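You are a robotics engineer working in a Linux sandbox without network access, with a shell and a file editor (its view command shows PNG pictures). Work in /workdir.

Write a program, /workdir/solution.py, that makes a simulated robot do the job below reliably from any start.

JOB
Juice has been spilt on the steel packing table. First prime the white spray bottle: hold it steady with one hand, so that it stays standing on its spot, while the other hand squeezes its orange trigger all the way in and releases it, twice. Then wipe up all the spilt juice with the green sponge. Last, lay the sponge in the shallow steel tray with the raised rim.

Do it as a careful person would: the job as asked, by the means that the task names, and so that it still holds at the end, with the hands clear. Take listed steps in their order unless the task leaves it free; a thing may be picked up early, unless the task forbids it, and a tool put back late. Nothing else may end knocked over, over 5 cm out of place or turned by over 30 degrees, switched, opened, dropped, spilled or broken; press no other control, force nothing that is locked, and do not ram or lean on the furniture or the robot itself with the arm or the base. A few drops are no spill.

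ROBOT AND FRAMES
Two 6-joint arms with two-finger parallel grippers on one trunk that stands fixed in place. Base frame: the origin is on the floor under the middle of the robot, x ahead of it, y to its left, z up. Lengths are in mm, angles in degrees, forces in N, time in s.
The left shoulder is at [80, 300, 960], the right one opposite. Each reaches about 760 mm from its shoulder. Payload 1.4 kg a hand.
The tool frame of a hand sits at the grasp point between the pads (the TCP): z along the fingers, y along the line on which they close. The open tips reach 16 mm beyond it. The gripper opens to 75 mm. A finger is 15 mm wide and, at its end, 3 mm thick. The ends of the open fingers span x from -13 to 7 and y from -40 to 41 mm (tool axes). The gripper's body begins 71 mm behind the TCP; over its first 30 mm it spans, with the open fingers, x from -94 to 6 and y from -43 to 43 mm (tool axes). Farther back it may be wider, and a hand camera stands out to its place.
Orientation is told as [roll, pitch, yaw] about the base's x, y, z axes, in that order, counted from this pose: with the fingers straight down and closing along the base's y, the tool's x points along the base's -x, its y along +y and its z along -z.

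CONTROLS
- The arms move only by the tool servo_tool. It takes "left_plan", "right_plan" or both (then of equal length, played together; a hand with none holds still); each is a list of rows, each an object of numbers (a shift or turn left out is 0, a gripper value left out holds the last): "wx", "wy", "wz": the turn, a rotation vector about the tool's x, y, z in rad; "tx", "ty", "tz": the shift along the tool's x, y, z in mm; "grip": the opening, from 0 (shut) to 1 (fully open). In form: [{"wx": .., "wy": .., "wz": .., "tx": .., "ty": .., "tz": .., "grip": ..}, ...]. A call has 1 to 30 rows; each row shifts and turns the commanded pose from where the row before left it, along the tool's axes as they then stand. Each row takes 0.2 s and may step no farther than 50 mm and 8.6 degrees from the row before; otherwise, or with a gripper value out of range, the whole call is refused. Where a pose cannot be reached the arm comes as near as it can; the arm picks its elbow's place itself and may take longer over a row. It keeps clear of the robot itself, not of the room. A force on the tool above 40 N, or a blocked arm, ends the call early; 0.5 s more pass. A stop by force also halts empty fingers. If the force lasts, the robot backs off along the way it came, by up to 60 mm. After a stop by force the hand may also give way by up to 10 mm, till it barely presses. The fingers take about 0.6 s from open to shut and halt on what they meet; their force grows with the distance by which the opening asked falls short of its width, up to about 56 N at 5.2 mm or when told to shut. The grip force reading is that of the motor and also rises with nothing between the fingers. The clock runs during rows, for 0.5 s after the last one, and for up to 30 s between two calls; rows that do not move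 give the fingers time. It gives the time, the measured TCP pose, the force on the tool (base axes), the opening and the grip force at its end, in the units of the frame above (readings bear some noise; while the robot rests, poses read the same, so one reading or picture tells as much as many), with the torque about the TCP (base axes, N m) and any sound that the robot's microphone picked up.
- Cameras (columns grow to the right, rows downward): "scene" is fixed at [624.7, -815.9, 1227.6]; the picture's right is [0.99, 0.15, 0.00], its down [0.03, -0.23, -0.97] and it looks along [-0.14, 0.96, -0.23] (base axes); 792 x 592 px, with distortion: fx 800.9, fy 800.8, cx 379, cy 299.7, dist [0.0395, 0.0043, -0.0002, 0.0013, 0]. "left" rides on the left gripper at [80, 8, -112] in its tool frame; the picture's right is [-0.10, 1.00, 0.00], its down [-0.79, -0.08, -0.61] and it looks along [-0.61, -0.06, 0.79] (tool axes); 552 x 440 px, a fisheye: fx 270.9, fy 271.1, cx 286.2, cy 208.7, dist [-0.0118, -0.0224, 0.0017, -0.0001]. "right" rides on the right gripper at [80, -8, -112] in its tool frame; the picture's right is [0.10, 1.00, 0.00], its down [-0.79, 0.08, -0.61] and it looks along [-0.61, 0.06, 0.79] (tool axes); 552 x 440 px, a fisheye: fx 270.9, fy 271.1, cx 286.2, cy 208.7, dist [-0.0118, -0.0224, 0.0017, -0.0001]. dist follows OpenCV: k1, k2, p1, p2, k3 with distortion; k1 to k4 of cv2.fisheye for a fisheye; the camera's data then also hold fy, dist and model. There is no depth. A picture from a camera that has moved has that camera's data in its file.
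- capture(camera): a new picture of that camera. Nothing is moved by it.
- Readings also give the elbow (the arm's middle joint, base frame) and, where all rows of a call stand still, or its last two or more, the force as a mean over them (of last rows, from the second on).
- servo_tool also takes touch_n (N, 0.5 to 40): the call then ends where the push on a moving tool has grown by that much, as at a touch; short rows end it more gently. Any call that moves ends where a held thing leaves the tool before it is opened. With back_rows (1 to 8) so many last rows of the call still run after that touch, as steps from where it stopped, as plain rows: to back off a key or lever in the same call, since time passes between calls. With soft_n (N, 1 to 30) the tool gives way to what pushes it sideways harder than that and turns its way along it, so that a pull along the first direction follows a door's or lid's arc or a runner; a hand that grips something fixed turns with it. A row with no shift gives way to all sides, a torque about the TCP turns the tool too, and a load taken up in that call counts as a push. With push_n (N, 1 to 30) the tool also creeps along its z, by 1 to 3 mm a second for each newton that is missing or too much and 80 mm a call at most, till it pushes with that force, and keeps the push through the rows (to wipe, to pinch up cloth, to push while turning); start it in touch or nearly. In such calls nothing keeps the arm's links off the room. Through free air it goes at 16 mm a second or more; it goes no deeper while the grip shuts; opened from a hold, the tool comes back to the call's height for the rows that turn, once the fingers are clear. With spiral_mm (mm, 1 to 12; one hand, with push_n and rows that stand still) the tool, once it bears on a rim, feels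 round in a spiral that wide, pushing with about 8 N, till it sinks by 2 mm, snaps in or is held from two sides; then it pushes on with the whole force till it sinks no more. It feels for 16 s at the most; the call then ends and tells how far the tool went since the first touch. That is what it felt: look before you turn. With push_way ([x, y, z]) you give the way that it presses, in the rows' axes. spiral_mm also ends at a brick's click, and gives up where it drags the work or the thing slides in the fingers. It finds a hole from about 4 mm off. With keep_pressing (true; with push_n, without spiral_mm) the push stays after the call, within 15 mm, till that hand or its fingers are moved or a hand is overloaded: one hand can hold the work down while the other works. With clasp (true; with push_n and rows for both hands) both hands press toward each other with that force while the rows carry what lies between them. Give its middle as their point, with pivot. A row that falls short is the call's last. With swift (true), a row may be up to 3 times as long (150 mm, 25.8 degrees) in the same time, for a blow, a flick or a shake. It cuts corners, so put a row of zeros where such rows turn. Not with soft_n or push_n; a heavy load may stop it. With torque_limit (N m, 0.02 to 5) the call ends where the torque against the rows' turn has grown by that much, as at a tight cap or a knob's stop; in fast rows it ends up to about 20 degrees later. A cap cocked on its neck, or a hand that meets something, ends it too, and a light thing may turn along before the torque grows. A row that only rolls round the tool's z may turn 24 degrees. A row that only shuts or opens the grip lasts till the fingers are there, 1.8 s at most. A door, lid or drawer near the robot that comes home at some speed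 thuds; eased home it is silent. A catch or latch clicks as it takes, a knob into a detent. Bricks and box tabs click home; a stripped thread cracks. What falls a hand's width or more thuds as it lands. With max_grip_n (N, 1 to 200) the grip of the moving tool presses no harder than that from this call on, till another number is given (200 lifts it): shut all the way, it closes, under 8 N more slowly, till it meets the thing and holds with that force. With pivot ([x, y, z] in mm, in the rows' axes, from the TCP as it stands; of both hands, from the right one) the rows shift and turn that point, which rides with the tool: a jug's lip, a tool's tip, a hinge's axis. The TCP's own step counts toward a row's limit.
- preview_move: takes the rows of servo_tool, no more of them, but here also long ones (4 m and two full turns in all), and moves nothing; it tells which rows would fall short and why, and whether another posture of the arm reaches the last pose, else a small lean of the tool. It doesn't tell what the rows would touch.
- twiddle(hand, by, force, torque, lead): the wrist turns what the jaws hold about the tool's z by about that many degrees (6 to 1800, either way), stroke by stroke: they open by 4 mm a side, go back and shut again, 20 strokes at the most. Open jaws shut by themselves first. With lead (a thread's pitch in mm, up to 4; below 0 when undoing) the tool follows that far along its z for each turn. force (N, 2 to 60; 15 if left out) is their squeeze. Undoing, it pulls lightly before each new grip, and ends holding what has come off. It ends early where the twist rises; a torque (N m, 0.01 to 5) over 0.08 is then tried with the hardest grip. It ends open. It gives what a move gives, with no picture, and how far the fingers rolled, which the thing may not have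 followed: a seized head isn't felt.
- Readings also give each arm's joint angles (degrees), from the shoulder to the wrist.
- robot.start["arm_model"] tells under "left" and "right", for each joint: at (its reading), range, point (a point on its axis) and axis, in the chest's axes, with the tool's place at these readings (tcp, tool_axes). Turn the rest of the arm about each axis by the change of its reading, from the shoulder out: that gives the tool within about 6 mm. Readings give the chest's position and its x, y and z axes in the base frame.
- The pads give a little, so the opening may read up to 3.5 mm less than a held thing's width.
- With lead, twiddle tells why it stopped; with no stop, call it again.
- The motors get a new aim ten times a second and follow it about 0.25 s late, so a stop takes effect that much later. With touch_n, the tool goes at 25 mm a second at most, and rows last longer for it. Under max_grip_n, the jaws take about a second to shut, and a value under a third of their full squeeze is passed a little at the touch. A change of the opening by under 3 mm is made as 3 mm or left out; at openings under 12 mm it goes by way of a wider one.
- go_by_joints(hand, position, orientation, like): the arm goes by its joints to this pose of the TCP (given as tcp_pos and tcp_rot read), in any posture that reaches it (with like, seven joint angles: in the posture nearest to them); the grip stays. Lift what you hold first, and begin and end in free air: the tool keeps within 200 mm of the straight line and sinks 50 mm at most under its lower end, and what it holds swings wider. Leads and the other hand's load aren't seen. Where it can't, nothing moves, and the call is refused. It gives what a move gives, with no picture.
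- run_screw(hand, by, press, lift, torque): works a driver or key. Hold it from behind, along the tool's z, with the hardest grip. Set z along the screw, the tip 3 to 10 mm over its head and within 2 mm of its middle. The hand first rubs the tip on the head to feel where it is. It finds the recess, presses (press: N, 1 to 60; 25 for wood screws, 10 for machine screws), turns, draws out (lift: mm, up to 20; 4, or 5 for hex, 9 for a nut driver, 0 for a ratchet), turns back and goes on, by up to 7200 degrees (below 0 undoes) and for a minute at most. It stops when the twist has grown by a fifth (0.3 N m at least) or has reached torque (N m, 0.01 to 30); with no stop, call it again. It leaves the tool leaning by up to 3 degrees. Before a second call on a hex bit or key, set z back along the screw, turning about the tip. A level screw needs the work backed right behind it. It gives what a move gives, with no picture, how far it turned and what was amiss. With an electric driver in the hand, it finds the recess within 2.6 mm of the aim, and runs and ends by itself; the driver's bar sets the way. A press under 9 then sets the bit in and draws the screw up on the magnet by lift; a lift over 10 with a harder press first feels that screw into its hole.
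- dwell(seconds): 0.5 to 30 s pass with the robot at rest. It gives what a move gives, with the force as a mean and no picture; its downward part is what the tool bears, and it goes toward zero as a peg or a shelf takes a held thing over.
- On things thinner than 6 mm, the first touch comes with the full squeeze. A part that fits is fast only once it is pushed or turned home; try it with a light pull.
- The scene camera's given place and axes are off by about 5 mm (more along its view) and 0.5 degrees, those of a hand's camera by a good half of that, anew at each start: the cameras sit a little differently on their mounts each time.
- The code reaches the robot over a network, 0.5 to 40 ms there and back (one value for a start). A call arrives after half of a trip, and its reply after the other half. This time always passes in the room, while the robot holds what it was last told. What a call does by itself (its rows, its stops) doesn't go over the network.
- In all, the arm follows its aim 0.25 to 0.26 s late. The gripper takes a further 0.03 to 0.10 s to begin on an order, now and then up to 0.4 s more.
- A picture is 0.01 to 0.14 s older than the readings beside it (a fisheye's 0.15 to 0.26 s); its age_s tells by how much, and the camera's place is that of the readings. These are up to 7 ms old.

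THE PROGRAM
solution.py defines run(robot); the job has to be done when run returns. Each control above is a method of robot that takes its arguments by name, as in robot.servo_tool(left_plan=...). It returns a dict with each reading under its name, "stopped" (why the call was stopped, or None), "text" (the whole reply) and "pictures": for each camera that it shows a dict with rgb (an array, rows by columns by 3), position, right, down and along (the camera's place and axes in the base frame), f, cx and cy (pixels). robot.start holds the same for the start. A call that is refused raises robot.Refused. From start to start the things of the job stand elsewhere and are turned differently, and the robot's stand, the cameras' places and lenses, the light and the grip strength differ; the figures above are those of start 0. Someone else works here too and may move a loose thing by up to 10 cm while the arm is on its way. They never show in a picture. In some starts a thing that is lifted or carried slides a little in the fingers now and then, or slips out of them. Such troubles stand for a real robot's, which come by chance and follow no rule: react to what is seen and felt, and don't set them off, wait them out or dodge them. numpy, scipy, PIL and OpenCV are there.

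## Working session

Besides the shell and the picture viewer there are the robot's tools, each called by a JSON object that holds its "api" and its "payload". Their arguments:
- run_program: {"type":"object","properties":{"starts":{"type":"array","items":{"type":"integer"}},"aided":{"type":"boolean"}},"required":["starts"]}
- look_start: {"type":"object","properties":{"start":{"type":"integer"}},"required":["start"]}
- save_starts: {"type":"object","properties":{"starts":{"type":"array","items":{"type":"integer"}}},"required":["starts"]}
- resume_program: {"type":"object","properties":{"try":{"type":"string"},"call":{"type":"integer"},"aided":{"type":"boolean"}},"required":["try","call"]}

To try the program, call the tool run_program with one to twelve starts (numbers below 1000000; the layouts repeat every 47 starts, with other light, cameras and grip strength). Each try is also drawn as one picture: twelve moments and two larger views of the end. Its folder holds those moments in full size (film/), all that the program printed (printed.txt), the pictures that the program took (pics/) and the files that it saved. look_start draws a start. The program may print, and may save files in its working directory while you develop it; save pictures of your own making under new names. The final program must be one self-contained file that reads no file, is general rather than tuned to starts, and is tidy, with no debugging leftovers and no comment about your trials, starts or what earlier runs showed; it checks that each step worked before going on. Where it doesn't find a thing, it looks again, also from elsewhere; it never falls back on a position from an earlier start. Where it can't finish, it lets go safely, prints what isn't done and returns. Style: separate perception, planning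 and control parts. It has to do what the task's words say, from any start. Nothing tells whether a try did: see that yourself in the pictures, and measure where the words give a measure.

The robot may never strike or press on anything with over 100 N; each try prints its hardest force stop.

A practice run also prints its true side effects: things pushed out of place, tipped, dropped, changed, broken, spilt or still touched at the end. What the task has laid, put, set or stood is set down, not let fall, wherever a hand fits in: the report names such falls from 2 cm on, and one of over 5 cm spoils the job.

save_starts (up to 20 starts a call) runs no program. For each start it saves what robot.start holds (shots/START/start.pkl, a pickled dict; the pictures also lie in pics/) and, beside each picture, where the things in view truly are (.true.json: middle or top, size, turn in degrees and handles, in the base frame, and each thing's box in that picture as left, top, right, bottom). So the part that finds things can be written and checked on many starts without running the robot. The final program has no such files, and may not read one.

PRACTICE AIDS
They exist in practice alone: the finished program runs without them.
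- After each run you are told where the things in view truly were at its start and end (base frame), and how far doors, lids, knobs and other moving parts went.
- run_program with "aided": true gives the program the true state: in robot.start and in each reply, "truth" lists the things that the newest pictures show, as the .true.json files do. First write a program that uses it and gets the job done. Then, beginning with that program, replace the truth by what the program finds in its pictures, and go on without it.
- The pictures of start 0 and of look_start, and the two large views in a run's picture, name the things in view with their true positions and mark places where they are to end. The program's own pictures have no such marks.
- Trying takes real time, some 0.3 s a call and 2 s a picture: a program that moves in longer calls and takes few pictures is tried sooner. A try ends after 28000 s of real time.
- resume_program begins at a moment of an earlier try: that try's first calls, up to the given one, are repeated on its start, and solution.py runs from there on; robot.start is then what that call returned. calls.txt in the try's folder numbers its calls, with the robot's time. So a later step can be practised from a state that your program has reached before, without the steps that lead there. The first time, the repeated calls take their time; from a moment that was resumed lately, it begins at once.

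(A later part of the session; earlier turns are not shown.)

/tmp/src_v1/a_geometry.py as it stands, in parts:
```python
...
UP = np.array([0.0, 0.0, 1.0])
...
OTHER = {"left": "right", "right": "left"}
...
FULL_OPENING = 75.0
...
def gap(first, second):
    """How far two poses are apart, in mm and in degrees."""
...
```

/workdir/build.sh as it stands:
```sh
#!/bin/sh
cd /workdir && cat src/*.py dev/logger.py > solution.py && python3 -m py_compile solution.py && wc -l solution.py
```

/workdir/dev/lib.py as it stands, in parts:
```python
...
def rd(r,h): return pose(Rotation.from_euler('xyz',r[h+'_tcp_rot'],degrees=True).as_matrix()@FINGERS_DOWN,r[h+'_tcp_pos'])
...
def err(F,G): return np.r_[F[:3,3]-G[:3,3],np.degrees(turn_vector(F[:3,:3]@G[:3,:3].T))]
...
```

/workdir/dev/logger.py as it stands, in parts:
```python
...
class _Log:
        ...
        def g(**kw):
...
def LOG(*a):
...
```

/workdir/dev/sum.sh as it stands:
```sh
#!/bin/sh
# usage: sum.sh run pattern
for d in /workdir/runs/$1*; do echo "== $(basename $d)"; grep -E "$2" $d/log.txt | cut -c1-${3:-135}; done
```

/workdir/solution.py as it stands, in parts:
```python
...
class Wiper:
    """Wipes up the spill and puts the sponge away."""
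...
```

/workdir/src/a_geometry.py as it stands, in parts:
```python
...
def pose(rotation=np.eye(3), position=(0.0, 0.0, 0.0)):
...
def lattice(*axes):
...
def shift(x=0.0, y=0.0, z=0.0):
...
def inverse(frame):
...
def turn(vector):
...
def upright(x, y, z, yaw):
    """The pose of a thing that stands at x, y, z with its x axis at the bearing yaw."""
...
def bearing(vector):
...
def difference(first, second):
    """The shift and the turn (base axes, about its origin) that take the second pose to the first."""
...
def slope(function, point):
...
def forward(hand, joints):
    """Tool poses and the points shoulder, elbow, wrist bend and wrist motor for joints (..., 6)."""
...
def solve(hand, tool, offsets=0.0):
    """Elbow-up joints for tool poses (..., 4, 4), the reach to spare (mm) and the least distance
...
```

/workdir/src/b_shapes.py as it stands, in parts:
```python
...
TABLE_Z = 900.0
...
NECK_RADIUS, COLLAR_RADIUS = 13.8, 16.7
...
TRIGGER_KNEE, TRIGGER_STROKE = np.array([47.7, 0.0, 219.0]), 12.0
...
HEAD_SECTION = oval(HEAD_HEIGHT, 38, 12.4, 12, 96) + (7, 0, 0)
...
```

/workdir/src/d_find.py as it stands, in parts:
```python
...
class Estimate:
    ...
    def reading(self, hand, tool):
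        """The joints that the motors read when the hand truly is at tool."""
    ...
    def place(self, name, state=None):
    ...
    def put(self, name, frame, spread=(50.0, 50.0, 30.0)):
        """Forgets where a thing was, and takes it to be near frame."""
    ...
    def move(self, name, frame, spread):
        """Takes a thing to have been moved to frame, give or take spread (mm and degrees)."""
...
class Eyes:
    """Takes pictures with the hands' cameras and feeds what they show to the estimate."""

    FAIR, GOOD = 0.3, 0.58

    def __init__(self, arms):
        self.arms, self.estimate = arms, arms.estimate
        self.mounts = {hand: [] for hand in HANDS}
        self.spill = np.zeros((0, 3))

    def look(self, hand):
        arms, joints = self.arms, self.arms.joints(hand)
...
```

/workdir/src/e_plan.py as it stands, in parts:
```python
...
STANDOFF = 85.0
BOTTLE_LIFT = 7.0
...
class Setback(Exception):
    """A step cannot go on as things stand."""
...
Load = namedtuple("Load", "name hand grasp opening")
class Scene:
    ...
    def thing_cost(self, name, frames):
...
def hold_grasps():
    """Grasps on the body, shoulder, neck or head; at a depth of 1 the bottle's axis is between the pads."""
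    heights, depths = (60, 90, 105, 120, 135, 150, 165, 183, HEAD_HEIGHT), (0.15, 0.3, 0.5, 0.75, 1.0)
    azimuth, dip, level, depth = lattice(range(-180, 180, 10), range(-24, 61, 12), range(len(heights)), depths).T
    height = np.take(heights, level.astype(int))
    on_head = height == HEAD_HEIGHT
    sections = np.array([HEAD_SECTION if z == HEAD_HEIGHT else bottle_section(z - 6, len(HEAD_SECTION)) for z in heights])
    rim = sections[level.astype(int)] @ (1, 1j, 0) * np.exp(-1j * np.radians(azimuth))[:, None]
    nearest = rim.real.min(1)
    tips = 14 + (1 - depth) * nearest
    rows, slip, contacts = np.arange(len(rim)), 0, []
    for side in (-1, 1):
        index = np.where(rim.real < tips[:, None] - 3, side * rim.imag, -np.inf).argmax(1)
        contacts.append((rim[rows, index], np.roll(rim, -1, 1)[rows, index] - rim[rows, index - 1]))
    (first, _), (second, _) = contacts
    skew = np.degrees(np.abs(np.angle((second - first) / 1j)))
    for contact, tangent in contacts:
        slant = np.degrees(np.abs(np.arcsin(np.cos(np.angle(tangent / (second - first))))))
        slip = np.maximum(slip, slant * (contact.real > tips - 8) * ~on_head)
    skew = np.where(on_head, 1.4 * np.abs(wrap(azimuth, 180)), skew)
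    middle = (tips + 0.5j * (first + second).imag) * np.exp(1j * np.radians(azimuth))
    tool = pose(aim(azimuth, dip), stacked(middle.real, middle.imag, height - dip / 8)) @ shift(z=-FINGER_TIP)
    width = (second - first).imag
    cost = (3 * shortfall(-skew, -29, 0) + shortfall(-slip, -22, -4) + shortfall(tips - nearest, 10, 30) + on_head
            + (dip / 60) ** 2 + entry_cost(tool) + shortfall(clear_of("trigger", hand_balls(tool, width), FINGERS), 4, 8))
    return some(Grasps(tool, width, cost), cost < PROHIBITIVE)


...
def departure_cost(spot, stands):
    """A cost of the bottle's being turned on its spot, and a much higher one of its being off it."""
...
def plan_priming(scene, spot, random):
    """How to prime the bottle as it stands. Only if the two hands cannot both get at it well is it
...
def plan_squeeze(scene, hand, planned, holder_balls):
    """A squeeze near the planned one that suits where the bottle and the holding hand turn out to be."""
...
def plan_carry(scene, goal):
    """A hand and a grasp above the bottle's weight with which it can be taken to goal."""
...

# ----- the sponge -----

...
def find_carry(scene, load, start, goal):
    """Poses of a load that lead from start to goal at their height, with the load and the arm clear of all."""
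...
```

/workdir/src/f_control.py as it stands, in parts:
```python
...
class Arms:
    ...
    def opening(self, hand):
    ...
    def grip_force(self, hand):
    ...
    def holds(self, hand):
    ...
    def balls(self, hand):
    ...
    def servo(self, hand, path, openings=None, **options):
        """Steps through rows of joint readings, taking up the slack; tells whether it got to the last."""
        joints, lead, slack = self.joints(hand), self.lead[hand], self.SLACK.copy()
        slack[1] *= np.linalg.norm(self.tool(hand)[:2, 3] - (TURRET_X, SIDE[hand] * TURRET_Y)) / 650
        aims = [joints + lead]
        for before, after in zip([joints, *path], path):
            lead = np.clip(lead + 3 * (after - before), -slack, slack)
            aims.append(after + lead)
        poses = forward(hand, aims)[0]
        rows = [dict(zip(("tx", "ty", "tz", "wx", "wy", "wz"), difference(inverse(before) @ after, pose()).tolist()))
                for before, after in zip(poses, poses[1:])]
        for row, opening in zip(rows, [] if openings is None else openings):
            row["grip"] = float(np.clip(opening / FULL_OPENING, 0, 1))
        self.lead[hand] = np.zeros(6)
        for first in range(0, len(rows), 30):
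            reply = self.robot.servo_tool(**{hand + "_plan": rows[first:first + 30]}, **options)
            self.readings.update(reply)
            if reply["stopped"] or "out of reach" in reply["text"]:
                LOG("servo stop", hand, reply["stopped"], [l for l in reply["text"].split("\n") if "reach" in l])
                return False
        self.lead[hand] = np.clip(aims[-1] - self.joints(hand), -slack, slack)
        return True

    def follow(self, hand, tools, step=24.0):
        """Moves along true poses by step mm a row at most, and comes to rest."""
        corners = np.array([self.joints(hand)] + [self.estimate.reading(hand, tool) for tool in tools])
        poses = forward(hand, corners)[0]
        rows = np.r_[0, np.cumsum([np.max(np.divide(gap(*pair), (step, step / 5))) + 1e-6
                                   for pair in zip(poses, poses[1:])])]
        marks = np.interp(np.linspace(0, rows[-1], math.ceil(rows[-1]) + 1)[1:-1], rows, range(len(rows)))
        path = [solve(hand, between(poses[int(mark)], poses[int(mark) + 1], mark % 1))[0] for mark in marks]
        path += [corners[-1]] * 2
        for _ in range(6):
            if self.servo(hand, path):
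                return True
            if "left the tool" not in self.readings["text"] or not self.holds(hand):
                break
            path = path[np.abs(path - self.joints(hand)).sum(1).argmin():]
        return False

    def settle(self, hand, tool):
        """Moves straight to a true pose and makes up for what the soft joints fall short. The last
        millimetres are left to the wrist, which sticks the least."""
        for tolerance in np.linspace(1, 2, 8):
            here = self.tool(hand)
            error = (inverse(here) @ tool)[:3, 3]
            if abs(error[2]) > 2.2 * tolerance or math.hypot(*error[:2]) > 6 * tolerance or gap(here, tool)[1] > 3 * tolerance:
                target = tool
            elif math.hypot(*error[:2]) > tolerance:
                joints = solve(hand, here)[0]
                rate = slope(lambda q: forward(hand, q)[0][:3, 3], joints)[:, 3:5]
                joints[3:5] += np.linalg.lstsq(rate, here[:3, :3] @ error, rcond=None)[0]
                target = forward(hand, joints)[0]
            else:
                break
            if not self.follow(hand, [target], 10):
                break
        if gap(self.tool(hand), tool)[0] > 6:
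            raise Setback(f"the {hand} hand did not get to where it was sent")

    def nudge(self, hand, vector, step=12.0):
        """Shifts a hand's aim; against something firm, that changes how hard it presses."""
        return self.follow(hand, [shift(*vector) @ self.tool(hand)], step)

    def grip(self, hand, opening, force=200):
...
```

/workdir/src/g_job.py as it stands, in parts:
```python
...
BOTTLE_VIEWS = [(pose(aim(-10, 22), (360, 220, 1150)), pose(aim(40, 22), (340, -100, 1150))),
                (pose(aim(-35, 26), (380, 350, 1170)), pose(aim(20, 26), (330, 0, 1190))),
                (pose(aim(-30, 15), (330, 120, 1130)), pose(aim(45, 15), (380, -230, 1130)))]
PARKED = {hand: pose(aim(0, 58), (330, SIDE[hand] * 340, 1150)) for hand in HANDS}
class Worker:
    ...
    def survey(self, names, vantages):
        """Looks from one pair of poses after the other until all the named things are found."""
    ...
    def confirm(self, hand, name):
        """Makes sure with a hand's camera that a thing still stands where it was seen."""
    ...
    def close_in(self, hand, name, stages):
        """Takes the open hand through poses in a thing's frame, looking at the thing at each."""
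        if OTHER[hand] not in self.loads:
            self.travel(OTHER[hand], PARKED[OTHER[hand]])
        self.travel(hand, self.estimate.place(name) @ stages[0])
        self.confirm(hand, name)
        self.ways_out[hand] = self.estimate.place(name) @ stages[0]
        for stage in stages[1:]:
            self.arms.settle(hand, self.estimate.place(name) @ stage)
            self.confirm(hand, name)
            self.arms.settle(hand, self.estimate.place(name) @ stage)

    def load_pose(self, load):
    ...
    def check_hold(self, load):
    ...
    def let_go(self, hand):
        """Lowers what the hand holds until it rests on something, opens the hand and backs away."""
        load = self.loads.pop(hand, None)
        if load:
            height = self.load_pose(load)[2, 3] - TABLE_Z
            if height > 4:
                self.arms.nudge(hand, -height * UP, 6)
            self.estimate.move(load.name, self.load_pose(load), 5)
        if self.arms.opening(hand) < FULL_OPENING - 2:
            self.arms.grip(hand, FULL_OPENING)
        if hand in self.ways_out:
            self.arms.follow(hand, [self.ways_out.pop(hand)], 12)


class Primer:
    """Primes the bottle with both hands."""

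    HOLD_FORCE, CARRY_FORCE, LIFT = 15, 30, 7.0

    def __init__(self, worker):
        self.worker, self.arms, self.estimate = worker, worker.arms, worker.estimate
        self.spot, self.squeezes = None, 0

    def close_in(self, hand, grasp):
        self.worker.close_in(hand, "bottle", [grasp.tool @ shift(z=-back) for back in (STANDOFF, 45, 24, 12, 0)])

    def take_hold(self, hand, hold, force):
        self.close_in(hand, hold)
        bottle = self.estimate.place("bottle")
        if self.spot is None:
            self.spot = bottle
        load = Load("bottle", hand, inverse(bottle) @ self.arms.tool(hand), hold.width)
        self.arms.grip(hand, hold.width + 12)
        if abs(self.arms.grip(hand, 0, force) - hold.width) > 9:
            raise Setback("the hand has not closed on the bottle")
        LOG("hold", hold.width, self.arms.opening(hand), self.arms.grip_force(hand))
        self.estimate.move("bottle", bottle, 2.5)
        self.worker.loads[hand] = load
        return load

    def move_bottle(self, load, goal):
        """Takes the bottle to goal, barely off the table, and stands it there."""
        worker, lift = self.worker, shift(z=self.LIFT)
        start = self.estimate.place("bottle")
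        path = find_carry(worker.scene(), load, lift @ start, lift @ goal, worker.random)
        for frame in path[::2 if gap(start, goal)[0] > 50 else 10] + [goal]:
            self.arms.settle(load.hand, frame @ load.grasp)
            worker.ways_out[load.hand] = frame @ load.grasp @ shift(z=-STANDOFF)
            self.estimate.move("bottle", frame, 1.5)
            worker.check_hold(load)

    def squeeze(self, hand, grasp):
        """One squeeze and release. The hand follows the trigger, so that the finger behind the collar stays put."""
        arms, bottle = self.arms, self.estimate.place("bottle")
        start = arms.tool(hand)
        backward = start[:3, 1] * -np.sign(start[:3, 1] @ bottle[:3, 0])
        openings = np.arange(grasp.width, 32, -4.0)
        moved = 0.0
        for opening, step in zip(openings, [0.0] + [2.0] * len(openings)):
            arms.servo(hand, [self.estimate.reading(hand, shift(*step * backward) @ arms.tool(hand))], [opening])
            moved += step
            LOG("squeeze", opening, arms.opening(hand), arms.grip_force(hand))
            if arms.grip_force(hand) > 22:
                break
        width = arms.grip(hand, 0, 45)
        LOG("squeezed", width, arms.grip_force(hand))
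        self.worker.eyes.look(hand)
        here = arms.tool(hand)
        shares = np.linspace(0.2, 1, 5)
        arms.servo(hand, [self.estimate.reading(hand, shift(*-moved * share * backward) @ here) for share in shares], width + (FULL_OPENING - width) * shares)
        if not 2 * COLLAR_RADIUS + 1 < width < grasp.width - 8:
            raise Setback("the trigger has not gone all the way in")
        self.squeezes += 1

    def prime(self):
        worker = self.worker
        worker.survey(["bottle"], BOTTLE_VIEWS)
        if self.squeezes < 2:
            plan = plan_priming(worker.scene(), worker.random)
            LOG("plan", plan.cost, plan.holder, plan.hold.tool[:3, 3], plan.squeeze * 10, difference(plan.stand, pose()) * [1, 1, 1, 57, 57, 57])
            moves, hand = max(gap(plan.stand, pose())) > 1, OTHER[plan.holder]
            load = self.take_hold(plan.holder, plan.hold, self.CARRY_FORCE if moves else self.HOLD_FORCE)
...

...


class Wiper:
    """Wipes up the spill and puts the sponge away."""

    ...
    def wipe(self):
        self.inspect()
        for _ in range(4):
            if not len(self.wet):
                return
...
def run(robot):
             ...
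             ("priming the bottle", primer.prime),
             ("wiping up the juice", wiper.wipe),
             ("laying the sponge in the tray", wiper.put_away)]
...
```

```bash
cd /workdir && python3 - <<'E'
p='src/e_plan.py';s=open(p).read()
s=s.replace("    width = (second - first).imag\n","    width = np.where(on_head, np.ptp(HEAD_SECTION[:, 1]), (second - first).imag)\n")
open(p,'w').write(s)

p='src/f_control.py';s=open(p).read()
s=s.replace("        self.lead[hand] = np.clip(aims[-1] - self.joints(hand), -slack, slack)\n","        self.lead[hand] = lead\n")
a=s.index('    def settle(');b=s.index('    def nudge(')
s=s[:a]+'''    def by_wrist(self, hand, point):
        """The pose nearest to a point that the wrist, which sticks the least, gets to alone."""
        here = self.tool(hand)
        joints = solve(hand, here)[0]
        rate = slope(lambda q: forward(hand, q)[0][:3, 3], joints)[:, 3:5]
        change = np.r_[0, 0, 0, np.linalg.lstsq(rate, point - here[:3, 3], rcond=None)[0], 0]
        return forward(hand, joints + change)[0] @ inverse(forward(hand, joints)[0]) @ here

    def settle(self, hand, tool):
        """Moves straight to a true pose and makes up for what the soft joints fall short, an empty
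        hand's last millimetres by the wrist. Tells whether it got there."""
        for tolerance in np.linspace(1, 2, 8):
            here = self.tool(hand)
            error = (inverse(here) @ tool)[:3, 3]
            depth, aside = abs(error[2]), math.hypot(*error[:2])
            if max(depth / 2.2, aside / (2.2 if self.holds(hand) else 6), gap(here, tool)[1] / 3) > tolerance:
                target = tool
            elif aside > tolerance and not self.holds(hand):
                target = self.by_wrist(hand, tool[:3, 3])
            else:
                break
            if not self.follow(hand, [target], 10):
                break
        return gap(self.tool(hand), tool)[0] < (12 if self.holds(hand) else 6)

'''+s[b:]
open(p,'w').write(s)

p='src/d_find.py';s=open(p).read()
s=s.replace("FAIR, GOOD = 0.3, 0.58","FAIR, GOOD = 0.48, 0.58")
open(p,'w').write(s)

p='src/g_job.py';s=open(p).read()
s=s.replace('''            self.confirm(hand, name)
            self.arms.settle(hand, self.estimate.place(name) @ stage)
''','''            self.confirm(hand, name)
            self.line_up(hand, name, stage)

    def line_up(self, hand, name, stage):
        if not self.arms.settle(hand, self.estimate.place(name) @ stage):
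            raise Setback(f"the {hand} hand did not get to the {name}")
''')
s=s.replace('''            height = self.load_pose(load)[2, 3] - TABLE_Z
            if height > 4:
                self.arms.nudge(hand, -height * UP, 6)
            self.estimate.move(load.name, self.load_pose(load), 5)
''','''            self.estimate.move(load.name, self.load_pose(load), 5)
''')
s=s.replace('''        """Lowers what the hand holds until it rests on something, opens the hand and backs away."""''','''        """Opens a hand and backs it away."""''')
a=s.index('class Primer');b=s.index('class Wiper')
s=s[:a]+'''class Primer:
    """Primes the bottle with both hands."""

    HOLD_FORCE, CARRY_FORCE, SQUEEZE_FORCE = 20, 30, 45
    SAG = 12.0

    def __init__(self, worker):
        self.worker, self.arms, self.estimate = worker, worker.arms, worker.estimate
        self.spot, self.squeezes = None, 0

    def close_in(self, hand, grasp):
        self.worker.close_in(hand, "bottle", [grasp.tool @ shift(z=-back) for back in (STANDOFF, 45, 24, 12, 0)])

    def take_hold(self, hand, hold, force):
        self.close_in(hand, hold)
        bottle = self.estimate.place("bottle")
        if self.spot is None:
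            self.spot = bottle
        self.arms.grip(hand, hold.width + 12)
        if abs(self.arms.grip(hand, 0, force) - hold.width) > 10:
            raise Setback("the hand has not closed on the bottle")
        LOG("hold", hold.width, self.arms.opening(hand), self.arms.grip_force(hand))
        self.estimate.move("bottle", bottle, 4)
        self.worker.confirm(hand, "bottle")
        grasp = inverse(self.estimate.place("bottle")) @ self.arms.tool(hand)
        self.worker.loads[hand] = Load("bottle", hand, grasp, self.arms.opening(hand))
        return self.worker.loads[hand]

    def move_bottle(self, goal):
        """Takes the bottle to goal, barely off the table, and stands it there."""
        worker, arms, lift = self.worker, self.arms, shift(z=BOTTLE_LIFT)
        hand, hold = plan_carry(worker.scene(), goal)
        LOG("carry", hand, DESC(hold.tool), difference(goal, self.estimate.place("bottle"))[[0, 1, 5]] * [1, 1, 57])
        load = self.take_hold(hand, hold, self.CARRY_FORCE)
        path = find_carry(worker.scene(), load, lift @ self.estimate.place("bottle"), lift @ goal)
        arms.nudge(hand, self.SAG * UP, 4)
        for index, frame in enumerate(path):
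            if not arms.settle(hand, frame @ load.grasp) and arms.holds(hand):
                arms.follow(hand, [frame @ load.grasp for frame in path[:index][::-1] + path[:1]], 8)
                break
            self.estimate.move("bottle", frame, 1.5)
            worker.ways_out[hand] = frame @ load.grasp @ shift(z=-STANDOFF)
            worker.check_hold(load)
        TRUTH("carried", hand)
        arms.nudge(hand, (TABLE_Z - self.SAG - worker.load_pose(load)[2, 3]) * UP, 4)
        TRUTH("lowered", hand)
        worker.let_go(hand)
        TRUTH("released", hand)

    def squeeze(self, hand, grasp):
        """One squeeze and release. The hand follows the trigger, so that the finger behind the neck stays put."""
        arms, start = self.arms, self.arms.tool(hand)
        backward = -start[:3, 1] * np.sign(grasp.tool[0, 1])

        def step(travel, opening):
            tool = arms.by_wrist(hand, start[:3, 3] + backward * travel / 2)
            arms.servo(hand, [self.estimate.reading(hand, tool)], [opening], max_grip_n=self.SQUEEZE_FORCE)

        for travel in np.linspace(0, TRIGGER_STROKE, 4):
            step(travel, grasp.width - 1 - travel)
        width = arms.grip(hand, 0, self.SQUEEZE_FORCE)
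        LOG("squeezed", grasp.width, width, arms.grip_force(hand))
        TRUTH("squeezed", hand)
        for travel in np.linspace(TRIGGER_STROKE, 0, 3)[1:]:
            step(travel, grasp.width - travel)
        arms.grip(hand, FULL_OPENING)
        if not 2 * COLLAR_RADIUS + 4 < width < grasp.width - TRIGGER_STROKE + 3:
            raise Setback("the trigger has not gone all the way in")
        self.squeezes += 1

    def prepare(self):
        """Finds the bottle and sees to it that both hands can get at it; returns the plan for them."""
        for _ in range(4):
            self.worker.survey(["bottle"], BOTTLE_VIEWS)
            here = self.estimate.place("bottle")
            plan = plan_priming(self.worker.scene(), here if self.spot is None else self.spot, self.worker.random)
            LOG("plan", plan.cost, plan.holder, DESC(plan.hold.tool), "|", DESC(plan.squeeze.tool))
            if np.allclose(plan.stand, here):
                return plan
            self.move_bottle(plan.stand)
        raise Setback("the bottle will not stand where both hands can get at it")

    def prime(self):
        worker = self.worker
        if self.squeezes == 2:
            return
        plan = self.prepare()
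        load, hand = self.take_hold(plan.holder, plan.hold, self.HOLD_FORCE), OTHER[plan.holder]
        worker.travel(hand, self.estimate.place("bottle") @ plan.squeeze.tool @ shift(z=-STANDOFF))
        worker.confirm(hand, "bottle")
        grasp = plan_squeeze(worker.scene(), hand, plan.squeeze, self.arms.balls(load.hand))
        LOG("squeeze", DESC(grasp.tool))
        self.close_in(hand, grasp)
        while self.squeezes < 2:
            worker.check_hold(load)
            worker.line_up(hand, "bottle", grasp.tool)
            self.squeeze(hand, grasp)
            self.estimate.move("bottle", self.estimate.place("bottle"), 2)
            worker.confirm(hand, "bottle")
        worker.let_go(hand)
        worker.travel(hand, PARKED[hand])
        worker.let_go(load.hand)

    def put_back(self):
        """Sees to it that the bottle is left standing as it was found."""
        for _ in range(0 if self.spot is None else 3):
            self.worker.survey(["bottle"], BOTTLE_VIEWS)
            scene = self.worker.scene()
            LOG("astray", *gap(scene.places["bottle"], self.spot))
            if max(gap(scene.places["bottle"], self.spot)) < 18:
                return
            self.move_bottle(plan_return(scene, self.spot))
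        if self.spot is not None:
            raise Setback("the bottle will not go back on its spot")


'''+s[b:]
s=s.replace('''             ("wiping up the juice", wiper.wipe),''','''             ("leaving the bottle on its spot", primer.put_back),
             ("wiping up the juice", wiper.wipe),''')
s=s.replace("for _ in range(4):\n            try:","for _ in range(6):\n            try:")
open(p,'w').write(s)

p='src/e_plan.py';s=open(p).read()
s=s.replace('''# ----- the sponge -----''','''def plan_return(scene, spot):
    """A pose on the bottle's spot that it can be taken to."""
    x, y, yaw = lattice((-8, -4, 0, 4, 8), (-8, 0, 8), (-8, 0, 8)).T
    goals = shift(x, y) @ spot @ upright(0, 0, 0, yaw)
    for goal in goals[np.argsort(departure_cost(spot, goals) + scene.thing_cost("bottle", goals))[:30]]:
        with suppress(Setback):
            plan_carry(scene, goal)
            return goal
    raise Setback("no hand can take the bottle back")


# ----- the sponge -----''')
open(p,'w').write(s)
E
cat >> dev/logger.py <<'E'
def DESC(T): z=T[:3,2];return 'az%d dip%d r%d z%d'%(round(bearing(z)),round(-np.degrees(np.arcsin(z[2]))),round(np.degrees(abs(np.arcsin(T[2,1])))),T[2,3])
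def TRUTH(tag,hand):
    if "truth" not in _LOG.start: return
    T=_LOG.capture(camera=hand)["truth"]
    LOG("TRUTH",tag,T)
E
./build.sh; python3 - <<'E'
import pickle,glob
L=pickle.load(open(glob.glob('/workdir/runs/012_start0*')[0]+'/log.pkl','rb'))
for n,k,r in L[60:110]:
    if n=='capture': t=r['truth']
print(str(t)[:1800])
E
```

```text
1846 solution.py
[{'name': 'spray bottle', 'centre': [696.0, 129.0, 1035.0], 'size': [111.0, 58.0, 270.0], 'yaw': -61.0, 'tilt': 0, 'foot_top_z': [900.0, 1170.0]}, {'name': 'third spray bottle trigger', 'centre': [678.0, 161.0, 1125.0], 'handles': [[675.0, 167.0, 1120.0]], 'moves': 'turns', 'axis': [-0.88, -0.48, 0.0], 'pivot': [680.0, 157.0, 1148.0], 'now': -0.0, 'shut_open': [0.0, 20.0]}, {'name': 'sponge', 'centre': [479.0, 181.0, 915.0], 'corners': [[510.0, 223.0, 917.0], [429.0, 193.0, 917.0], [448.0, 140.0, 917.0], [529.0, 170.0, 917.0]], 'top_z': 930.0}, {'name': 'shallow steel tray', 'centre': [595.0, -175.0, 911.0], 'size': [200.0, 150.0, 22.0], 'yaw': 1.0, 'tilt': 0, 'foot_top_z': [900.0, 922.0]}, {'name': 'label scale print button', 'centre': [605.0, -438.0, 919.0], 'handles': [[605.0, -438.0, 922.0]], 'moves': 'slides', 'axis': [0.0, 0.0, -1.0], 'now': -0.0, 'shut_open': [0.0, 3.0]}, {'name': 'bag sealer bar', 'centre': [763.0, 73.0, 1019.0], 'handles': [[763.0, 222.0, 1100.0]], 'moves': 'turns', 'axis': [1.0, 0.0, 0.0], 'pivot': [763.0, -105.0, 942.0], 'now': 22.0, 'shut_open': [0.0, 22.0]}, {'name': 'label scale tare button', 'centre': [605.0, -472.0, 919.0], 'handles': [[605.0, -472.0, 922.0]], 'moves': 'slides', 'axis': [0.0, 0.0, -1.0], 'now': -0.0, 'shut_open': [0.0, 3.0]}, {'name': 'label scale', 'centre': [715.0, -380.0, 909.0], 'size': [220.0, 265.0, 18.0], 'yaw': -90.0, 'tilt': 0, 'foot_top_z': [900.0, 917.0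]}]
```

```bash
cd /workdir && python3 - <<'E'
p='dev/logger.py';s=open(p).read()
a=s.index('def TRUTH')
s=s[:a]+'''def TRUTH(tag,hand):
    if "truth" not in _LOG.start: return
    T={t['name']:t for t in _LOG.capture(camera=hand)["truth"]};o=[]
    b=T.get('spray bottle');t=T.get('third spray bottle trigger');g=T.get('sponge')
    if 'sponge' in tag:
        if g:o+=[np.array(g['centre']),g.get('top_z')]
    else:
        if b:o+=[np.array(b['centre']),'yaw',b.get('yaw'),'tilt',b.get('tilt'),'foot',b['foot_top_z'][0]]
        if t:o+=['trig',t['now']]
    LOG("TRUTH",tag,*o)
'''
open(p,'w').write(s)
E
cat > build.sh <<'E'
#!/bin/sh
# build.sh [prime|wipe]
cd /workdir && cat src/*.py dev/logger.py > solution.py
[ "$1" = prime ] && echo "Wiper.wipe = Wiper.put_away = lambda s: None" >> solution.py
[ "$1" = wipe ] && echo "Primer.prime = lambda s: s.worker.survey(['bottle'], BOTTLE_VIEWS)" >> solution.py
python3 -m py_compile solution.py && wc -l solution.py
E
./build.sh prime
```

```text
1853 solution.py
```

{"api": "run_program", "payload": {"starts": [144,154,150,146], "aided": true}}

```text
start 144: the program ran to its end; ended at 274 s after 190 calls; force stops 0; side effects: bake sponge was laid on the spill, not wiped over it; picture: runs/014_start144/film.png
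truly, at the start (base frame, mm): spray bottle middle [651.0, 142.0, 1035.0], turned -140.0 degrees; third spray bottle trigger middle [679.0, 165.0, 1125.0], turned to -0.0 degrees (shut 0.0, open 20.0); sponge middle [430.0, 130.0, 915.0]; shallow steel tray middle [529.0, -197.0, 911.0], turned -1.0 degrees; label scale print button middle [562.0, -488.0, 919.0], slid to -0.0 (shut 0.0, open 3.0); label scale tare button middle [562.0, -522.0, 919.0], slid to -0.0 (shut 0.0, open 3.0); label scale middle [672.0, -430.0, 909.0], turned -90.0 degrees; label scale pan middle [696.0, -430.0, 929.0], slid to 0.2 (shut 0.0, open 9.0); bag sealer bar middle [713.0, 23.0, 1019.0], turned to 22.0 degrees (shut 0.0, open 22.0); rye loaf middle [505.0, -700.0, 937.0], turned 20.0 degrees
truly, at the end (base frame, mm): spray bottle middle [649.0, 142.0, 1035.0], turned -127.0 degrees; third spray bottle trigger middle [671.0, 172.0, 1125.0], turned to -0.0 degrees (shut 0.0, open 20.0); sponge middle [392.0, 139.0, 915.0]; shallow steel tray middle [529.0, -197.0, 911.0], turned -1.0 degrees; bag sealer bar middle [713.0, 23.0, 1019.0], turned to 22.0 degrees (shut 0.0, open 22.0)
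truly, parts that move: third spray bottle trigger turns from 0 (shut) to 20 (open) degrees: -0 at the start, -0 to 20 on the way, -0 at the end; label scale print button slides from 0 (shut) to 3 (open) mm: -0 at the start, -0 to -0 on the way, -0 at the end; label scale tare button slides from 0 (shut) to 3 (open) mm: -0 at the start, -0 to -0 on the way, -0 at the end; label scale pan slides from 0 (shut) to 9 (open) mm: 0.2 at the start, 0.2 to 0.2 on the way, 0.2 at the end; bag sealer bar turns from 0 (shut) to 22 (open) degrees: 22 at the start, 22 to 22 on the way, 22 at the end; stopcock turns from 90 (shut) to 0 (open) degrees: 0 at the start, 0 to 0 on the way, 0 at the end
Done.
cpu 68.6 calls 191

start 154: the program ran to its end; ended at 320 s after 232 calls; force stops 0; side effects: none; picture: runs/014_start154/film.png
truly, at the start (base frame, mm): spray bottle middle [667.0, 178.0, 1035.0], turned -84.0 degrees; third spray bottle trigger middle [663.0, 215.0, 1125.0], turned to -0.0 degrees (shut 0.0, open 20.0); sponge middle [530.0, 130.0, 915.0]; shallow steel tray middle [680.0, -205.0, 911.0], turned 3.0 degrees; label scale print button middle [662.0, -488.0, 919.0], slid to -0.0 (shut 0.0, open 3.0); label scale tare button middle [662.0, -522.0, 919.0], slid to -0.0 (shut 0.0, open 3.0); label scale middle [772.0, -430.0, 909.0], turned -90.0 degrees; label scale pan middle [796.0, -430.0, 929.0], slid to 0.2 (shut 0.0, open 9.0)
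truly, at the end (base frame, mm): spray bottle middle [655.0, 175.0, 1035.0], turned -88.0 degrees; third spray bottle trigger middle [654.0, 211.0, 1125.0], turned to -0.0 degrees (shut 0.0, open 20.0); sponge middle [530.0, 130.0, 915.0]; shallow steel tray middle [680.0, -205.0, 911.0], turned 3.0 degrees
truly, parts that move: third spray bottle trigger turns from 0 (shut) to 20 (open) degrees: -0 at the start, -0 to 20 on the way, -0 at the end; label scale print button slides from 0 (shut) to 3 (open) mm: -0 at the start, -0 to -0 on the way, -0 at the end; label scale tare button slides from 0 (shut) to 3 (open) mm: -0 at the start, -0 to -0 on the way, -0 at the end; label scale pan slides from 0 (shut) to 9 (open) mm: 0.2 at the start, 0.2 to 0.2 on the way, 0.2 at the end; bag sealer bar turns from 0 (shut) to 22 (open) degrees: 22 at the start, 22 to 22 on the way, 22 at the end; stopcock turns from 90 (shut) to 0 (open) degrees: 0 at the start, 0 to 0 on the way, 0 at the end
Done.
cpu 77.7 calls 233

start 150: the program ran to its end; ended at 270 s after 190 calls; force stops 0; side effects: none; picture: runs/014_start150/film.png
truly, at the start (base frame, mm): spray bottle middle [738.0, 58.0, 1035.0], turned 9.0 degrees; third spray bottle trigger middle [701.0, 52.0, 1125.0], turned to -0.0 degrees (shut 0.0, open 20.0); sponge middle [530.0, 80.0, 915.0]; shallow steel tray middle [586.0, -220.0, 911.0], turned -180.0 degrees; label scale print button middle [651.0, -538.0, 919.0], slid to -0.0 (shut 0.0, open 3.0); label scale tare button middle [651.0, -572.0, 919.0], slid to -0.0 (shut 0.0, open 3.0); label scale middle [761.0, -480.0, 909.0], turned -90.0 degrees; label scale pan middle [785.0, -480.0, 929.0], slid to 0.2 (shut 0.0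, open 9.0)
truly, at the end (base frame, mm): spray bottle middle [730.0, 63.0, 1035.0], turned 14.0 degrees; third spray bottle trigger middle [694.0, 54.0, 1125.0], turned to -0.0 degrees (shut 0.0, open 20.0); sponge middle [530.0, 80.0, 915.0]; shallow steel tray middle [586.0, -220.0, 911.0], turned -180.0 degrees
truly, parts that move: third spray bottle trigger turns from 0 (shut) to 20 (open) degrees: -0 at the start, -0 to 20 on the way, -0 at the end; label scale print button slides from 0 (shut) to 3 (open) mm: -0 at the start, -0 to -0 on the way, -0 at the end; label scale tare button slides from 0 (shut) to 3 (open) mm: -0 at the start, -0 to -0 on the way, -0 at the end; label scale pan slides from 0 (shut) to 9 (open) mm: 0.2 at the start, 0.2 to 0.2 on the way, 0.2 at the end; bag sealer bar turns from 0 (shut) to 22 (open) degrees: 22 at the start, 22 to 22 on the way, 22 at the end; stopcock turns from 90 (shut) to 0 (open) degrees: 0 at the start, 0 to 0 on the way, 0 at the end
Done.
cpu 65.1 calls 191

start 146: the program ran to its end; ended at 272 s after 196 calls; force stops 0; side effects: none; picture: runs/014_start146/film.png
truly, at the start (base frame, mm): spray bottle middle [665.0, 195.0, 1035.0], turned 146.0 degrees; third spray bottle trigger middle [696.0, 174.0, 1125.0], turned to -0.0 degrees (shut 0.0, open 20.0); sponge middle [530.0, 180.0, 915.0]; shallow steel tray middle [576.0, -115.0, 911.0], turned 1.0 degrees; label scale print button middle [594.0, -438.0, 919.0], slid to -0.0 (shut 0.0, open 3.0); label scale tare button middle [594.0, -472.0, 919.0], slid to -0.0 (shut 0.0, open 3.0); label scale middle [704.0, -380.0, 909.0], turned -90.0 degrees; label scale pan middle [728.0, -380.0, 929.0], slid to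 0.2 (shut 0.0, open 9.0); rye loaf middle [537.0, -650.0, 937.0], turned 20.0 degrees
truly, at the end (base frame, mm): spray bottle middle [668.0, 200.0, 1035.0], turned 143.0 degrees; third spray bottle trigger middle [697.0, 178.0, 1125.0], turned to -0.0 degrees (shut 0.0, open 20.0); sponge middle [530.0, 180.0, 915.0]; shallow steel tray middle [576.0, -115.0, 911.0], turned 1.0 degrees
truly, parts that move: third spray bottle trigger turns from 0 (shut) to 20 (open) degrees: -0 at the start, -0 to 20 on the way, -0 at the end; label scale print button slides from 0 (shut) to 3 (open) mm: -0 at the start, -0 to -0 on the way, -0 at the end; label scale tare button slides from 0 (shut) to 3 (open) mm: -0 at the start, -0 to -0 on the way, -0 at the end; label scale pan slides from 0 (shut) to 9 (open) mm: 0.2 at the start, 0.2 to 0.2 on the way, 0.2 at the end; bag sealer bar turns from 0 (shut) to 22 (open) degrees: 22 at the start, 22 to 22 on the way, 22 at the end; stopcock turns from 90 (shut) to 0 (open) degrees: 0 at the start, 0 to 0 on the way, 0 at the end
Done.
cpu 60.6 calls 197
```

```bash
cd /workdir && dev/sum.sh 014 "SETBACK|plan|carry|hold|squeez|TRUTH|astray" 110
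```

```text
== 014_start144
10 22s plan 2.91 right az0 dip0 r0 z135 | az-90 dip0 r12 z204
10 22s carry left az-30 dip12 r0 z184 [-8.   0.  14.9]
31 63s hold 30.14 31.5 25.8
55 94s TRUTH carried [ 645.  135. 1035.] yaw -160.0 tilt 0 foot 900.0 trig -0.0
57 96s TRUTH lowered [ 643.  137. 1035.] yaw -161.0 tilt 1 foot 900.0 trig -0.0
60 102s TRUTH released [ 641.  148. 1035.] yaw 172.0 tilt 0 foot 900.0 trig -0.0
64 108s plan 2.88 right az0 dip0 r0 z135 | az-90 dip-8 r0 z201
64 108s carry left az-30 dip-12 r0 z181 [-0.2 -8.4 64.6]
87 144s hold 30.14 30.8 29.4
113 174s TRUTH carried [ 643.  143. 1038.] yaw -125.0 tilt 1 foot 902.0 trig -0.0
115 176s TRUTH lowered [ 646.  142. 1035.] yaw -125.0 tilt 1 foot 900.0 trig -0.0
118 179s TRUTH released [ 648.  141. 1035.] yaw -125.0 tilt 0 foot 900.0 trig -0.0
122 186s plan 4.72 right az0 dip0 r0 z135 | az-90 dip0 r12 z204
143 218s hold 41.53 45.1 15.9
146 223s squeeze az-90 dip0 r12 z204
165 243s squeezed 66.07 54.6 45.2
166 243s TRUTH squeezed [ 648.  141. 1035.] yaw -126.0 tilt 0 foot 900.0 trig 20.0
177 254s squeezed 66.07 54.2 41.4
178 254s TRUTH squeezed [ 648.  142. 1035.] yaw -127.0 tilt 1 foot 900.0 trig 20.0
190 274s astray 1.28 13.24
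== 014_start146
10 21s plan 2.44 right az0 dip0 r0 z135 | az-97 dip-8 r0 z198
10 21s carry left az-20 dip12 r0 z184 [ 0.   0.  74.6]
36 65s hold 30.08 31.8 28.3
58 93s TRUTH carried [ 668.  197. 1036.] yaw -142.0 tilt 2 foot 899.0 trig -0.0
60 95s TRUTH lowered [ 670.  198. 1036.] yaw -141.0 tilt 2 foot 899.0 trig -0.0
63 98s TRUTH released [ 666.  199. 1035.] yaw -141.0 tilt 0 foot 900.0 trig -0.0
67 104s plan 2.48 right az0 dip0 r0 z135 | az-97 dip-8 r0 z198
94 141s hold 41.53 44.6 20.4
97 146s squeeze az-97 dip-8 r0 z198
117 167s squeezed 64.9 51.4 43.1
118 167s TRUTH squeezed [ 666.  199. 1035.] yaw -141.0 tilt 0 foot 900.0 trig 20.0
129 178s squeezed 64.9 51.5 44.6
130 178s TRUTH squeezed [ 667.  199. 1035.] yaw -141.0 tilt 0 foot 900.0 trig 20.0
142 199s astray 5.07 74.73
142 199s carry left az-20 dip12 r0 z184 [ -5.   -1.  -74.3]
162 231s hold 30.08 31.5 28.9
187 260s TRUTH carried [ 665.  199. 1035.] yaw 143.0 tilt 1 foot 900.0 trig -0.0
189 262s TRUTH lowered [ 667.  199. 1035.] yaw 143.0 tilt 1 foot 900.0 trig -0.0
192 266s TRUTH released [ 668.  200. 1035.] yaw 143.0 tilt 0 foot 900.0 trig -0.0
196 272s astray 5.2 4.4
== 014_start150
10 22s plan 6.08 right az-180 dip-12 r0 z253 | az90 dip-24 r0 z201
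10 22s carry left az120 dip0 r0 z165 [-8.   0.  29.8]
30 63s hold 47.19 45.9 30.8
41 76s TRUTH carried [ 733.   48. 1035.] yaw 36.0 tilt 1 foot 900.0 trig -0.0
43 78s TRUTH lowered [ 734.   50. 1036.] yaw 36.0 tilt 2 foot 900.0 trig -0.0
46 82s TRUTH released [ 734.   41. 1036.] yaw 42.0 tilt 3 foot 899.0 trig -0.0
50 88s plan 7.05 right az-180 dip-12 r0 z253 | az90 dip-24 r0 z201
76 126s hold 24.8 23.8 20.9
79 132s squeeze az90 dip-24 r0 z201
111 164s squeezed 64.4 52.4 34.5
112 164s TRUTH squeezed [ 729.   47. 1035.] yaw 42.0 tilt 0 foot 900.0 trig 20.0
122 176s squeezed 64.4 52.6 38.8
123 176s TRUTH squeezed [ 728.   47. 1035.] yaw 42.0 tilt 0 foot 900.0 trig 20.0
135 197s astray 12.73 33.19
135 197s carry left az120 dip0 r0 z165 [  3.6  10.2 -33. ]
163 237s hold 47.19 47.3 30.8
181 257s TRUTH carried [ 733.   60. 1036.] yaw 4.0 tilt 2 foot 899.0 trig -0.0
183 259s TRUTH lowered [ 734.   58. 1036.] yaw 4.0 tilt 4 foot 899.0 trig -0.0
186 263s TRUTH released [ 730.   63. 1035.] yaw 14.0 tilt 0 foot 900.0 trig -0.0
190 270s astray 8.09 5.3
== 014_start154
10 20s plan 2.07 right az0 dip0 r0 z135 | az-97 dip-8 r0 z198
10 20s carry left az-80 dip12 r0 z166 [  0.    0.  -44.8]
29 58s hold 48.21 44.2 28.1
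45 77s TRUTH carried [ 671.  181. 1035.] yaw -132.0 tilt 1 foot 900.0 trig -0.0
47 79s TRUTH lowered [ 674.  179. 1036.] yaw -133.0 tilt 3 foot 899.0 trig -0.0
50 83s TRUTH released [ 667.  184. 1035.] yaw -131.0 tilt 0 foot 900.0 trig -0.0
54 89s plan 2.37 right az0 dip0 r0 z135 | az-97 dip-8 r0 z198
87 134s hold 41.53 45.1 16.8
90 140s squeeze az-97 dip-8 r0 z198
112 161s squeezed 64.9 51.5 43.5
113 161s TRUTH squeezed [ 668.  184. 1035.] yaw -132.0 tilt 0 foot 900.0 trig 20.0
123 171s squeezed 64.9 50.5 43.6
124 171s TRUTH squeezed [ 667.  184. 1035.] yaw -132.0 tilt 0 foot 900.0 trig 20.0
136 191s astray 5.23 47.74
136 191s carry left az-80 dip12 r0 z166 [-2.1 -4.8 47.5]
156 224s hold 48.21 45.8 28.0
169 237s TRUTH carried [ 669.  181. 1036.] yaw -129.0 tilt 2 foot 899.0 trig -0.0
171 239s TRUTH lowered [ 667.  181. 1035.] yaw -129.0 tilt 1 foot 900.0 trig -0.0
174 243s TRUTH released [ 674.  175. 1036.] yaw -128.0 tilt 5 foot 899.0 trig -0.0
178 249s astray 5.6 43.93
178 249s carry left az-80 dip12 r0 z166 [-2.2 -5.2 43.7]
199 281s hold 48.21 45.4 27.5
223 308s TRUTH carried [ 662.  178. 1036.] yaw -88.0 tilt 3 foot 899.0 trig -0.0
225 310s TRUTH lowered [ 664.  175. 1036.] yaw -88.0 tilt 3 foot 899.0 trig -0.0
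228 313s TRUTH released [ 655.  175. 1035.] yaw -88.0 tilt 0 foot 900.0 trig -0.0
232 320s astray 7.22 5.58
```

```bash
cd /workdir/dev && cat pos.py && python3 pos.py 014_start144 l 29 60
```

```text
from lib import *
run=glob.glob('/workdir/runs/'+sys.argv[1]+'*')[0];L=pickle.load(open(run+'/log.pkl','rb'));h={'l':'left','r':'right'}[sys.argv[2]];last=L[0][2]
for i,(n,k,r) in enumerate(L):
    if n=='servo_tool' and int(sys.argv[3])<=i<=int(sys.argv[4]) and (h+'_plan' in k or len(sys.argv)>5):
        T=rd(last,h);A=T.copy()
        for w in k.get(h+'_plan',[]): T=T@pose(turn([w['wx'],w['wy'],w['wz']]),(w['tx'],w['ty'],w['tz']))
        print(i,'ask',err(T,A)[:3].round().astype(int),np.array(r[h+'_tcp_pos']).round().astype(int),np.degrees(rq(r,h)),'sp',int(solve(h,rd(r,h))[1]),'F',np.round(r[h+'_ft_force']).astype(int),r[h+'_width'],r[h+'_finger_force'],'STOP' if r['stopped'] else '')
    if 'time_s' in r:last=r
30 ask [0 0 0] [ 638  138 1099] [ 25.2  28.5  77.   -3.5 128.3   6.2] sp 76 F [-5  2 -1] 42.0 0.3 
31 ask [0 0 0] [ 637  139 1099] [ 25.2  28.5  76.9  -3.2 128.6   6. ] sp 76 F [0 0 1] 31.5 25.8 
33 ask [-1  0 14] [ 638  139 1100] [ 25.1  28.9  75.1  -0.6 128.4   6.4] sp 72 F [-5  2 -4] 31.5 25.4 
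34 ask [-4 -2 12] [ 637  137 1100] [ 25.3  28.8  75.1  -0.7 128.5   6.3] sp 72 F [ 3 -2 -2] 31.5 25.5 
35 ask [1 5 4] [ 637  139 1101] [ 25.1  28.7  75.2  -0.8 128.4   6.3] sp 72 F [ 5 -3 -1] 31.5 25.5 
36 ask [-1 -3  4] [ 636  138 1101] [ 25.3  28.4  76.1  -1.9 128.4   6. ] sp 74 F [ 5 -3 -1] 31.5 26.1 
37 ask [2 4 7] [ 637  140 1101] [ 25.1  28.4  75.9  -1.6 128.4   6. ] sp 74 F [-2  1 -6] 31.5 25.8 
38 ask [ 0 -4  3] [ 636  138 1101] [ 25.4  28.4  75.6  -0.8 128.4   6.1] sp 73 F [-4  2 -8] 31.5 25.4 
39 ask [4 4 5] [ 636  140 1102] [ 25.1  28.4  75.5  -0.6 128.4   6. ] sp 73 F [-5  3 -7] 31.5 25.9 
40 ask [ 1 -4  3] [ 636  138 1102] [ 25.3  28.6  75.1  -0.5 128.4   5.8] sp 71 F [-7  3 -7] 31.5 25.6 
41 ask [ 1  0 -7] [ 640  137 1102] [ 27.1  33.5  67.9   3.  137.9   8.5] sp 56 F [-7  4 -6] 31.5 25.3 
42 ask [-7  3 17] [ 639  139 1103] [ 27.1  33.3  67.8   3.5 139.2  10. ] sp 56 F [10 -6 -4] 31.5 25.5 
43 ask [  1  -3 -10] [ 637  137 1102] [ 28.7  38.9  57.   13.8 147.5  15. ] sp 36 F [-7  5 -9] 31.5 26.0 
44 ask [1 0 7] [ 636  138 1102] [ 28.8  39.1  56.9  13.5 148.5  14.5] sp 36 F [-8  5 -8] 31.5 25.4 
45 ask [0 0 9] [ 638  139 1102] [ 28.7  39.1  57.3  12.3 148.5  14.5] sp 37 F [-5  3 -9] 31.5 25.6 
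46 ask [ 0 -3 -5] [ 639  139 1140] [ 29.8  49.   32.2  28.3 158.   23.1] sp 6 F [2 0 0] 31.8 26.3 
47 ask [ -1  -3 -41] [ 638  138 1138] [ 29.9  47.9  35.1  26.3 158.   22.7] sp 8 F [-5  4  0] 31.8 26.5 
48 ask [  0  -2 -32] [ 638  139 1136] [ 29.9  46.9  37.6  24.4 158.2  22.6] sp 11 F [2 0 8] 31.8 25.8 
49 ask [  1  -2 -24] [ 637  137 1135] [ 30.   47.1  37.1  25.4 157.9  23.2] sp 11 F [ 2  0 10] 31.8 26.3 
50 ask [  1   2 -32] [ 637  139 1132] [ 29.9  46.   39.7  23.6 157.8  22.6] sp 13 F [ 4 -2 14] 31.8 26.2 
51 ask [  1  -3 -24] [ 636  138 1131] [ 29.9  45.9  40.   24.  157.6  23. ] sp 13 F [ 1  1 16] 31.8 26.0 
52 ask [  1  -2 -25] [ 636  137 1127] [ 30.   46.1  40.   24.8 157.4  23.3] sp 13 F [-1  4 15] 31.5 26.0 
53 ask [  2   1 -21] [ 636  138 1126] [ 30.   45.2  42.4  22.4 157.5  22.1] sp 15 F [ 3  0 21] 31.5 26.1 
54 ask [ -1   2 -12] [ 641  133 1124] [ 25.7  30.2  68.3   3.7 128.6   4.1] sp 57 F [-1 -1 17] 31.5 25.7 
56 ask [  1  -1 -44] [ 638  135 1121] [ 25.3  26.2  80.6 -11.9 126.5   2.5] sp 85 F [ 4 -1 23] 31.5 25.9 
58 ask [0 0 0] [589 153 938] [ 25.4  33.9  86.1  10.6 125.3   2.9] sp 99 F [ 3 -3  4] 74.9 0.1 
59 ask [-24 -57 184] [ 566  101 1105] [ 36.9  31.   65.8  22.6 155.7  22.2] sp 51 F [-5  4 -2] 74.9 0.0 
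```

```bash
cd /workdir/dev && cat > cum.py <<'E'
from lib import *
def go(name,h,a,b):
    run=glob.glob('/workdir/runs/'+name+'*')[0];L=pickle.load(open(run+'/log.pkl','rb'));h={'l':'left','r':'right'}[h];last=L[0][2];C=None;o=[]
    for i,(n,k,r) in enumerate(L):
        if n=='servo_tool' and a<=i<=b and h+'_plan' in k:
            if C is None: C=rd(last,h);A=C.copy()
            for w in k.get(h+'_plan',[]): C=C@pose(turn([w['wx'],w['wy'],w['wz']]),(w['tx'],w['ty'],w['tz']))
            e=err(C,rd(r,h))
            o.append('%d:z%+.0f s(%d,%d,%d;%d)F%d%s'%(i,rd(r,h)[2,3]-A[2,3],*e[:3].round(),round(e[5]),r[h+'_ft_force'][2],'STOP' if r['stopped'] else 'R' if 'out of reach' in r['text'] else ''))
        if 'time_s' in r:last=r
    print(name,' '.join(o))
A=sys.argv[1:]
for i in range(0,len(A),4):go(A[i],A[i+1],int(A[i+2]),int(A[i+3]))
E
python3 cum.py 014_start144 l 88 117 014_start146 l 37 62 014_start150 l 31 45 014_start154 l 157 173
```

```text
014_start144 89:z+1 s(-4,0,23;0)F-4 90:z+2 s(-5,-1,32;0)F-4 91:z+2 s(-7,-1,37;0)F-4 92:z+2 s(-8,-2,42;-1)F-3 93:z+3 s(-9,-2,47;-1)F-4 94:z+3 s(-10,-2,52;-1)F-4 95:z+3 s(-10,0,48;0)F-3 96:z+3 s(-8,3,57;1)F-7 97:z+4 s(-8,3,61;1)F-6 98:z+3 s(-7,4,63;1)F-5 99:z+3 s(-7,2,66;1)F-5 100:z+3 s(-6,5,68;1)F-4 101:z+4 s(-12,8,70;2)F-5 102:z+4 s(-11,11,70;2)F-5 103:z+3 s(-6,6,67;1)F-4 104:z+3 s(-8,6,73;1)F-4 105:z+4 s(-11,6,81;0)F-7 106:z+2 s(-9,5,77;1)F-6 107:z+2 s(-10,7,80;0)F-6 108:z+3 s(-13,4,86;0)F-8 109:z+1 s(-11,5,82;0)F-8 110:z+13 s(-10,3,70;-1)F-7 111:z+5 s(-6,1,60;-2)F-6 112:z+1 s(-8,3,67;-2)F-7 114:z-4 s(-4,1,49;-2)F-2 116:z+25 s(-3,4,20;0)F-1 117:z+0 s(-3,3,9;1)F0
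014_start146 38:z+1 s(-1,-1,11;0)F-3 39:z+2 s(-6,-3,25;-1)F1 40:z+2 s(-6,-4,29;-1)F0 41:z+2 s(-7,-4,34;-1)F-1 42:z+3 s(-6,-5,43;-1)F-7 43:z+3 s(-7,-5,47;-2)F-3 44:z+4 s(-6,-3,44;-1)F0 45:z+5 s(-6,-2,47;0)F0 46:z+6 s(-5,0,49;0)F1 47:z+6 s(-3,2,51;1)F-1 48:z+6 s(-1,3,51;1)F0 49:z+7 s(-2,6,55;1)F0 50:z+6 s(0,12,57;2)F0 51:z+7 s(2,14,61;2)F0 52:z+7 s(2,8,62;2)F-5 53:z+7 s(3,4,63;1)F-4 54:z+6 s(3,6,55;2)F-4 55:z+6 s(0,6,57;2)F-4 56:z+6 s(-6,7,63;2)F-1 57:z+4 s(-1,5,60;2)F-6 59:z+4 s(-1,1,43;1)F0 61:z+27 s(-4,2,20;0)F-1 62:z+37 s(-7,1,8;0)F1
014_start150 32:z+2 s(-1,0,10;0)F-2 33:z+3 s(-4,-1,20;0)F0 34:z+4 s(-6,0,27;0)F1 35:z+6 s(-4,3,27;1)F0 36:z+7 s(-4,7,26;1)F0 37:z+7 s(-2,12,26;2)F-1 38:z+7 s(-2,12,26;2)F-1 39:z+7 s(0,19,26;3)F-2 40:z+7 s(1,21,26;3)F-1 42:z+6 s(4,19,-9;3)F2 44:z+6 s(5,22,-9;4)F0R 45:z-12 s(-5,1,17;3)F1
014_start154 158:z+2 s(0,-1,17;0)F0 159:z+2 s(0,-4,21;-1)F0 160:z+2 s(2,-4,34;-1)F-2 161:z+2 s(2,-4,40;-1)F-1 162:z+2 s(2,-5,47;-2)F-4 163:z+3 s(3,-5,51;-2)F-4 164:z+3 s(4,-5,55;-2)F-2 165:z+20 s(0,-3,42;-1)F0STOP 166:z+19 s(-2,-2,24;0)F0 167:z+18 s(-3,0,11;1)F4 168:z+18 s(-5,-2,-4;1)F1 170:z+16 s(-3,-1,-30;0)F7 172:z-27 s(3,-4,13;-1)F2 173:z+4 s(0,-1,34;-1)F0
```

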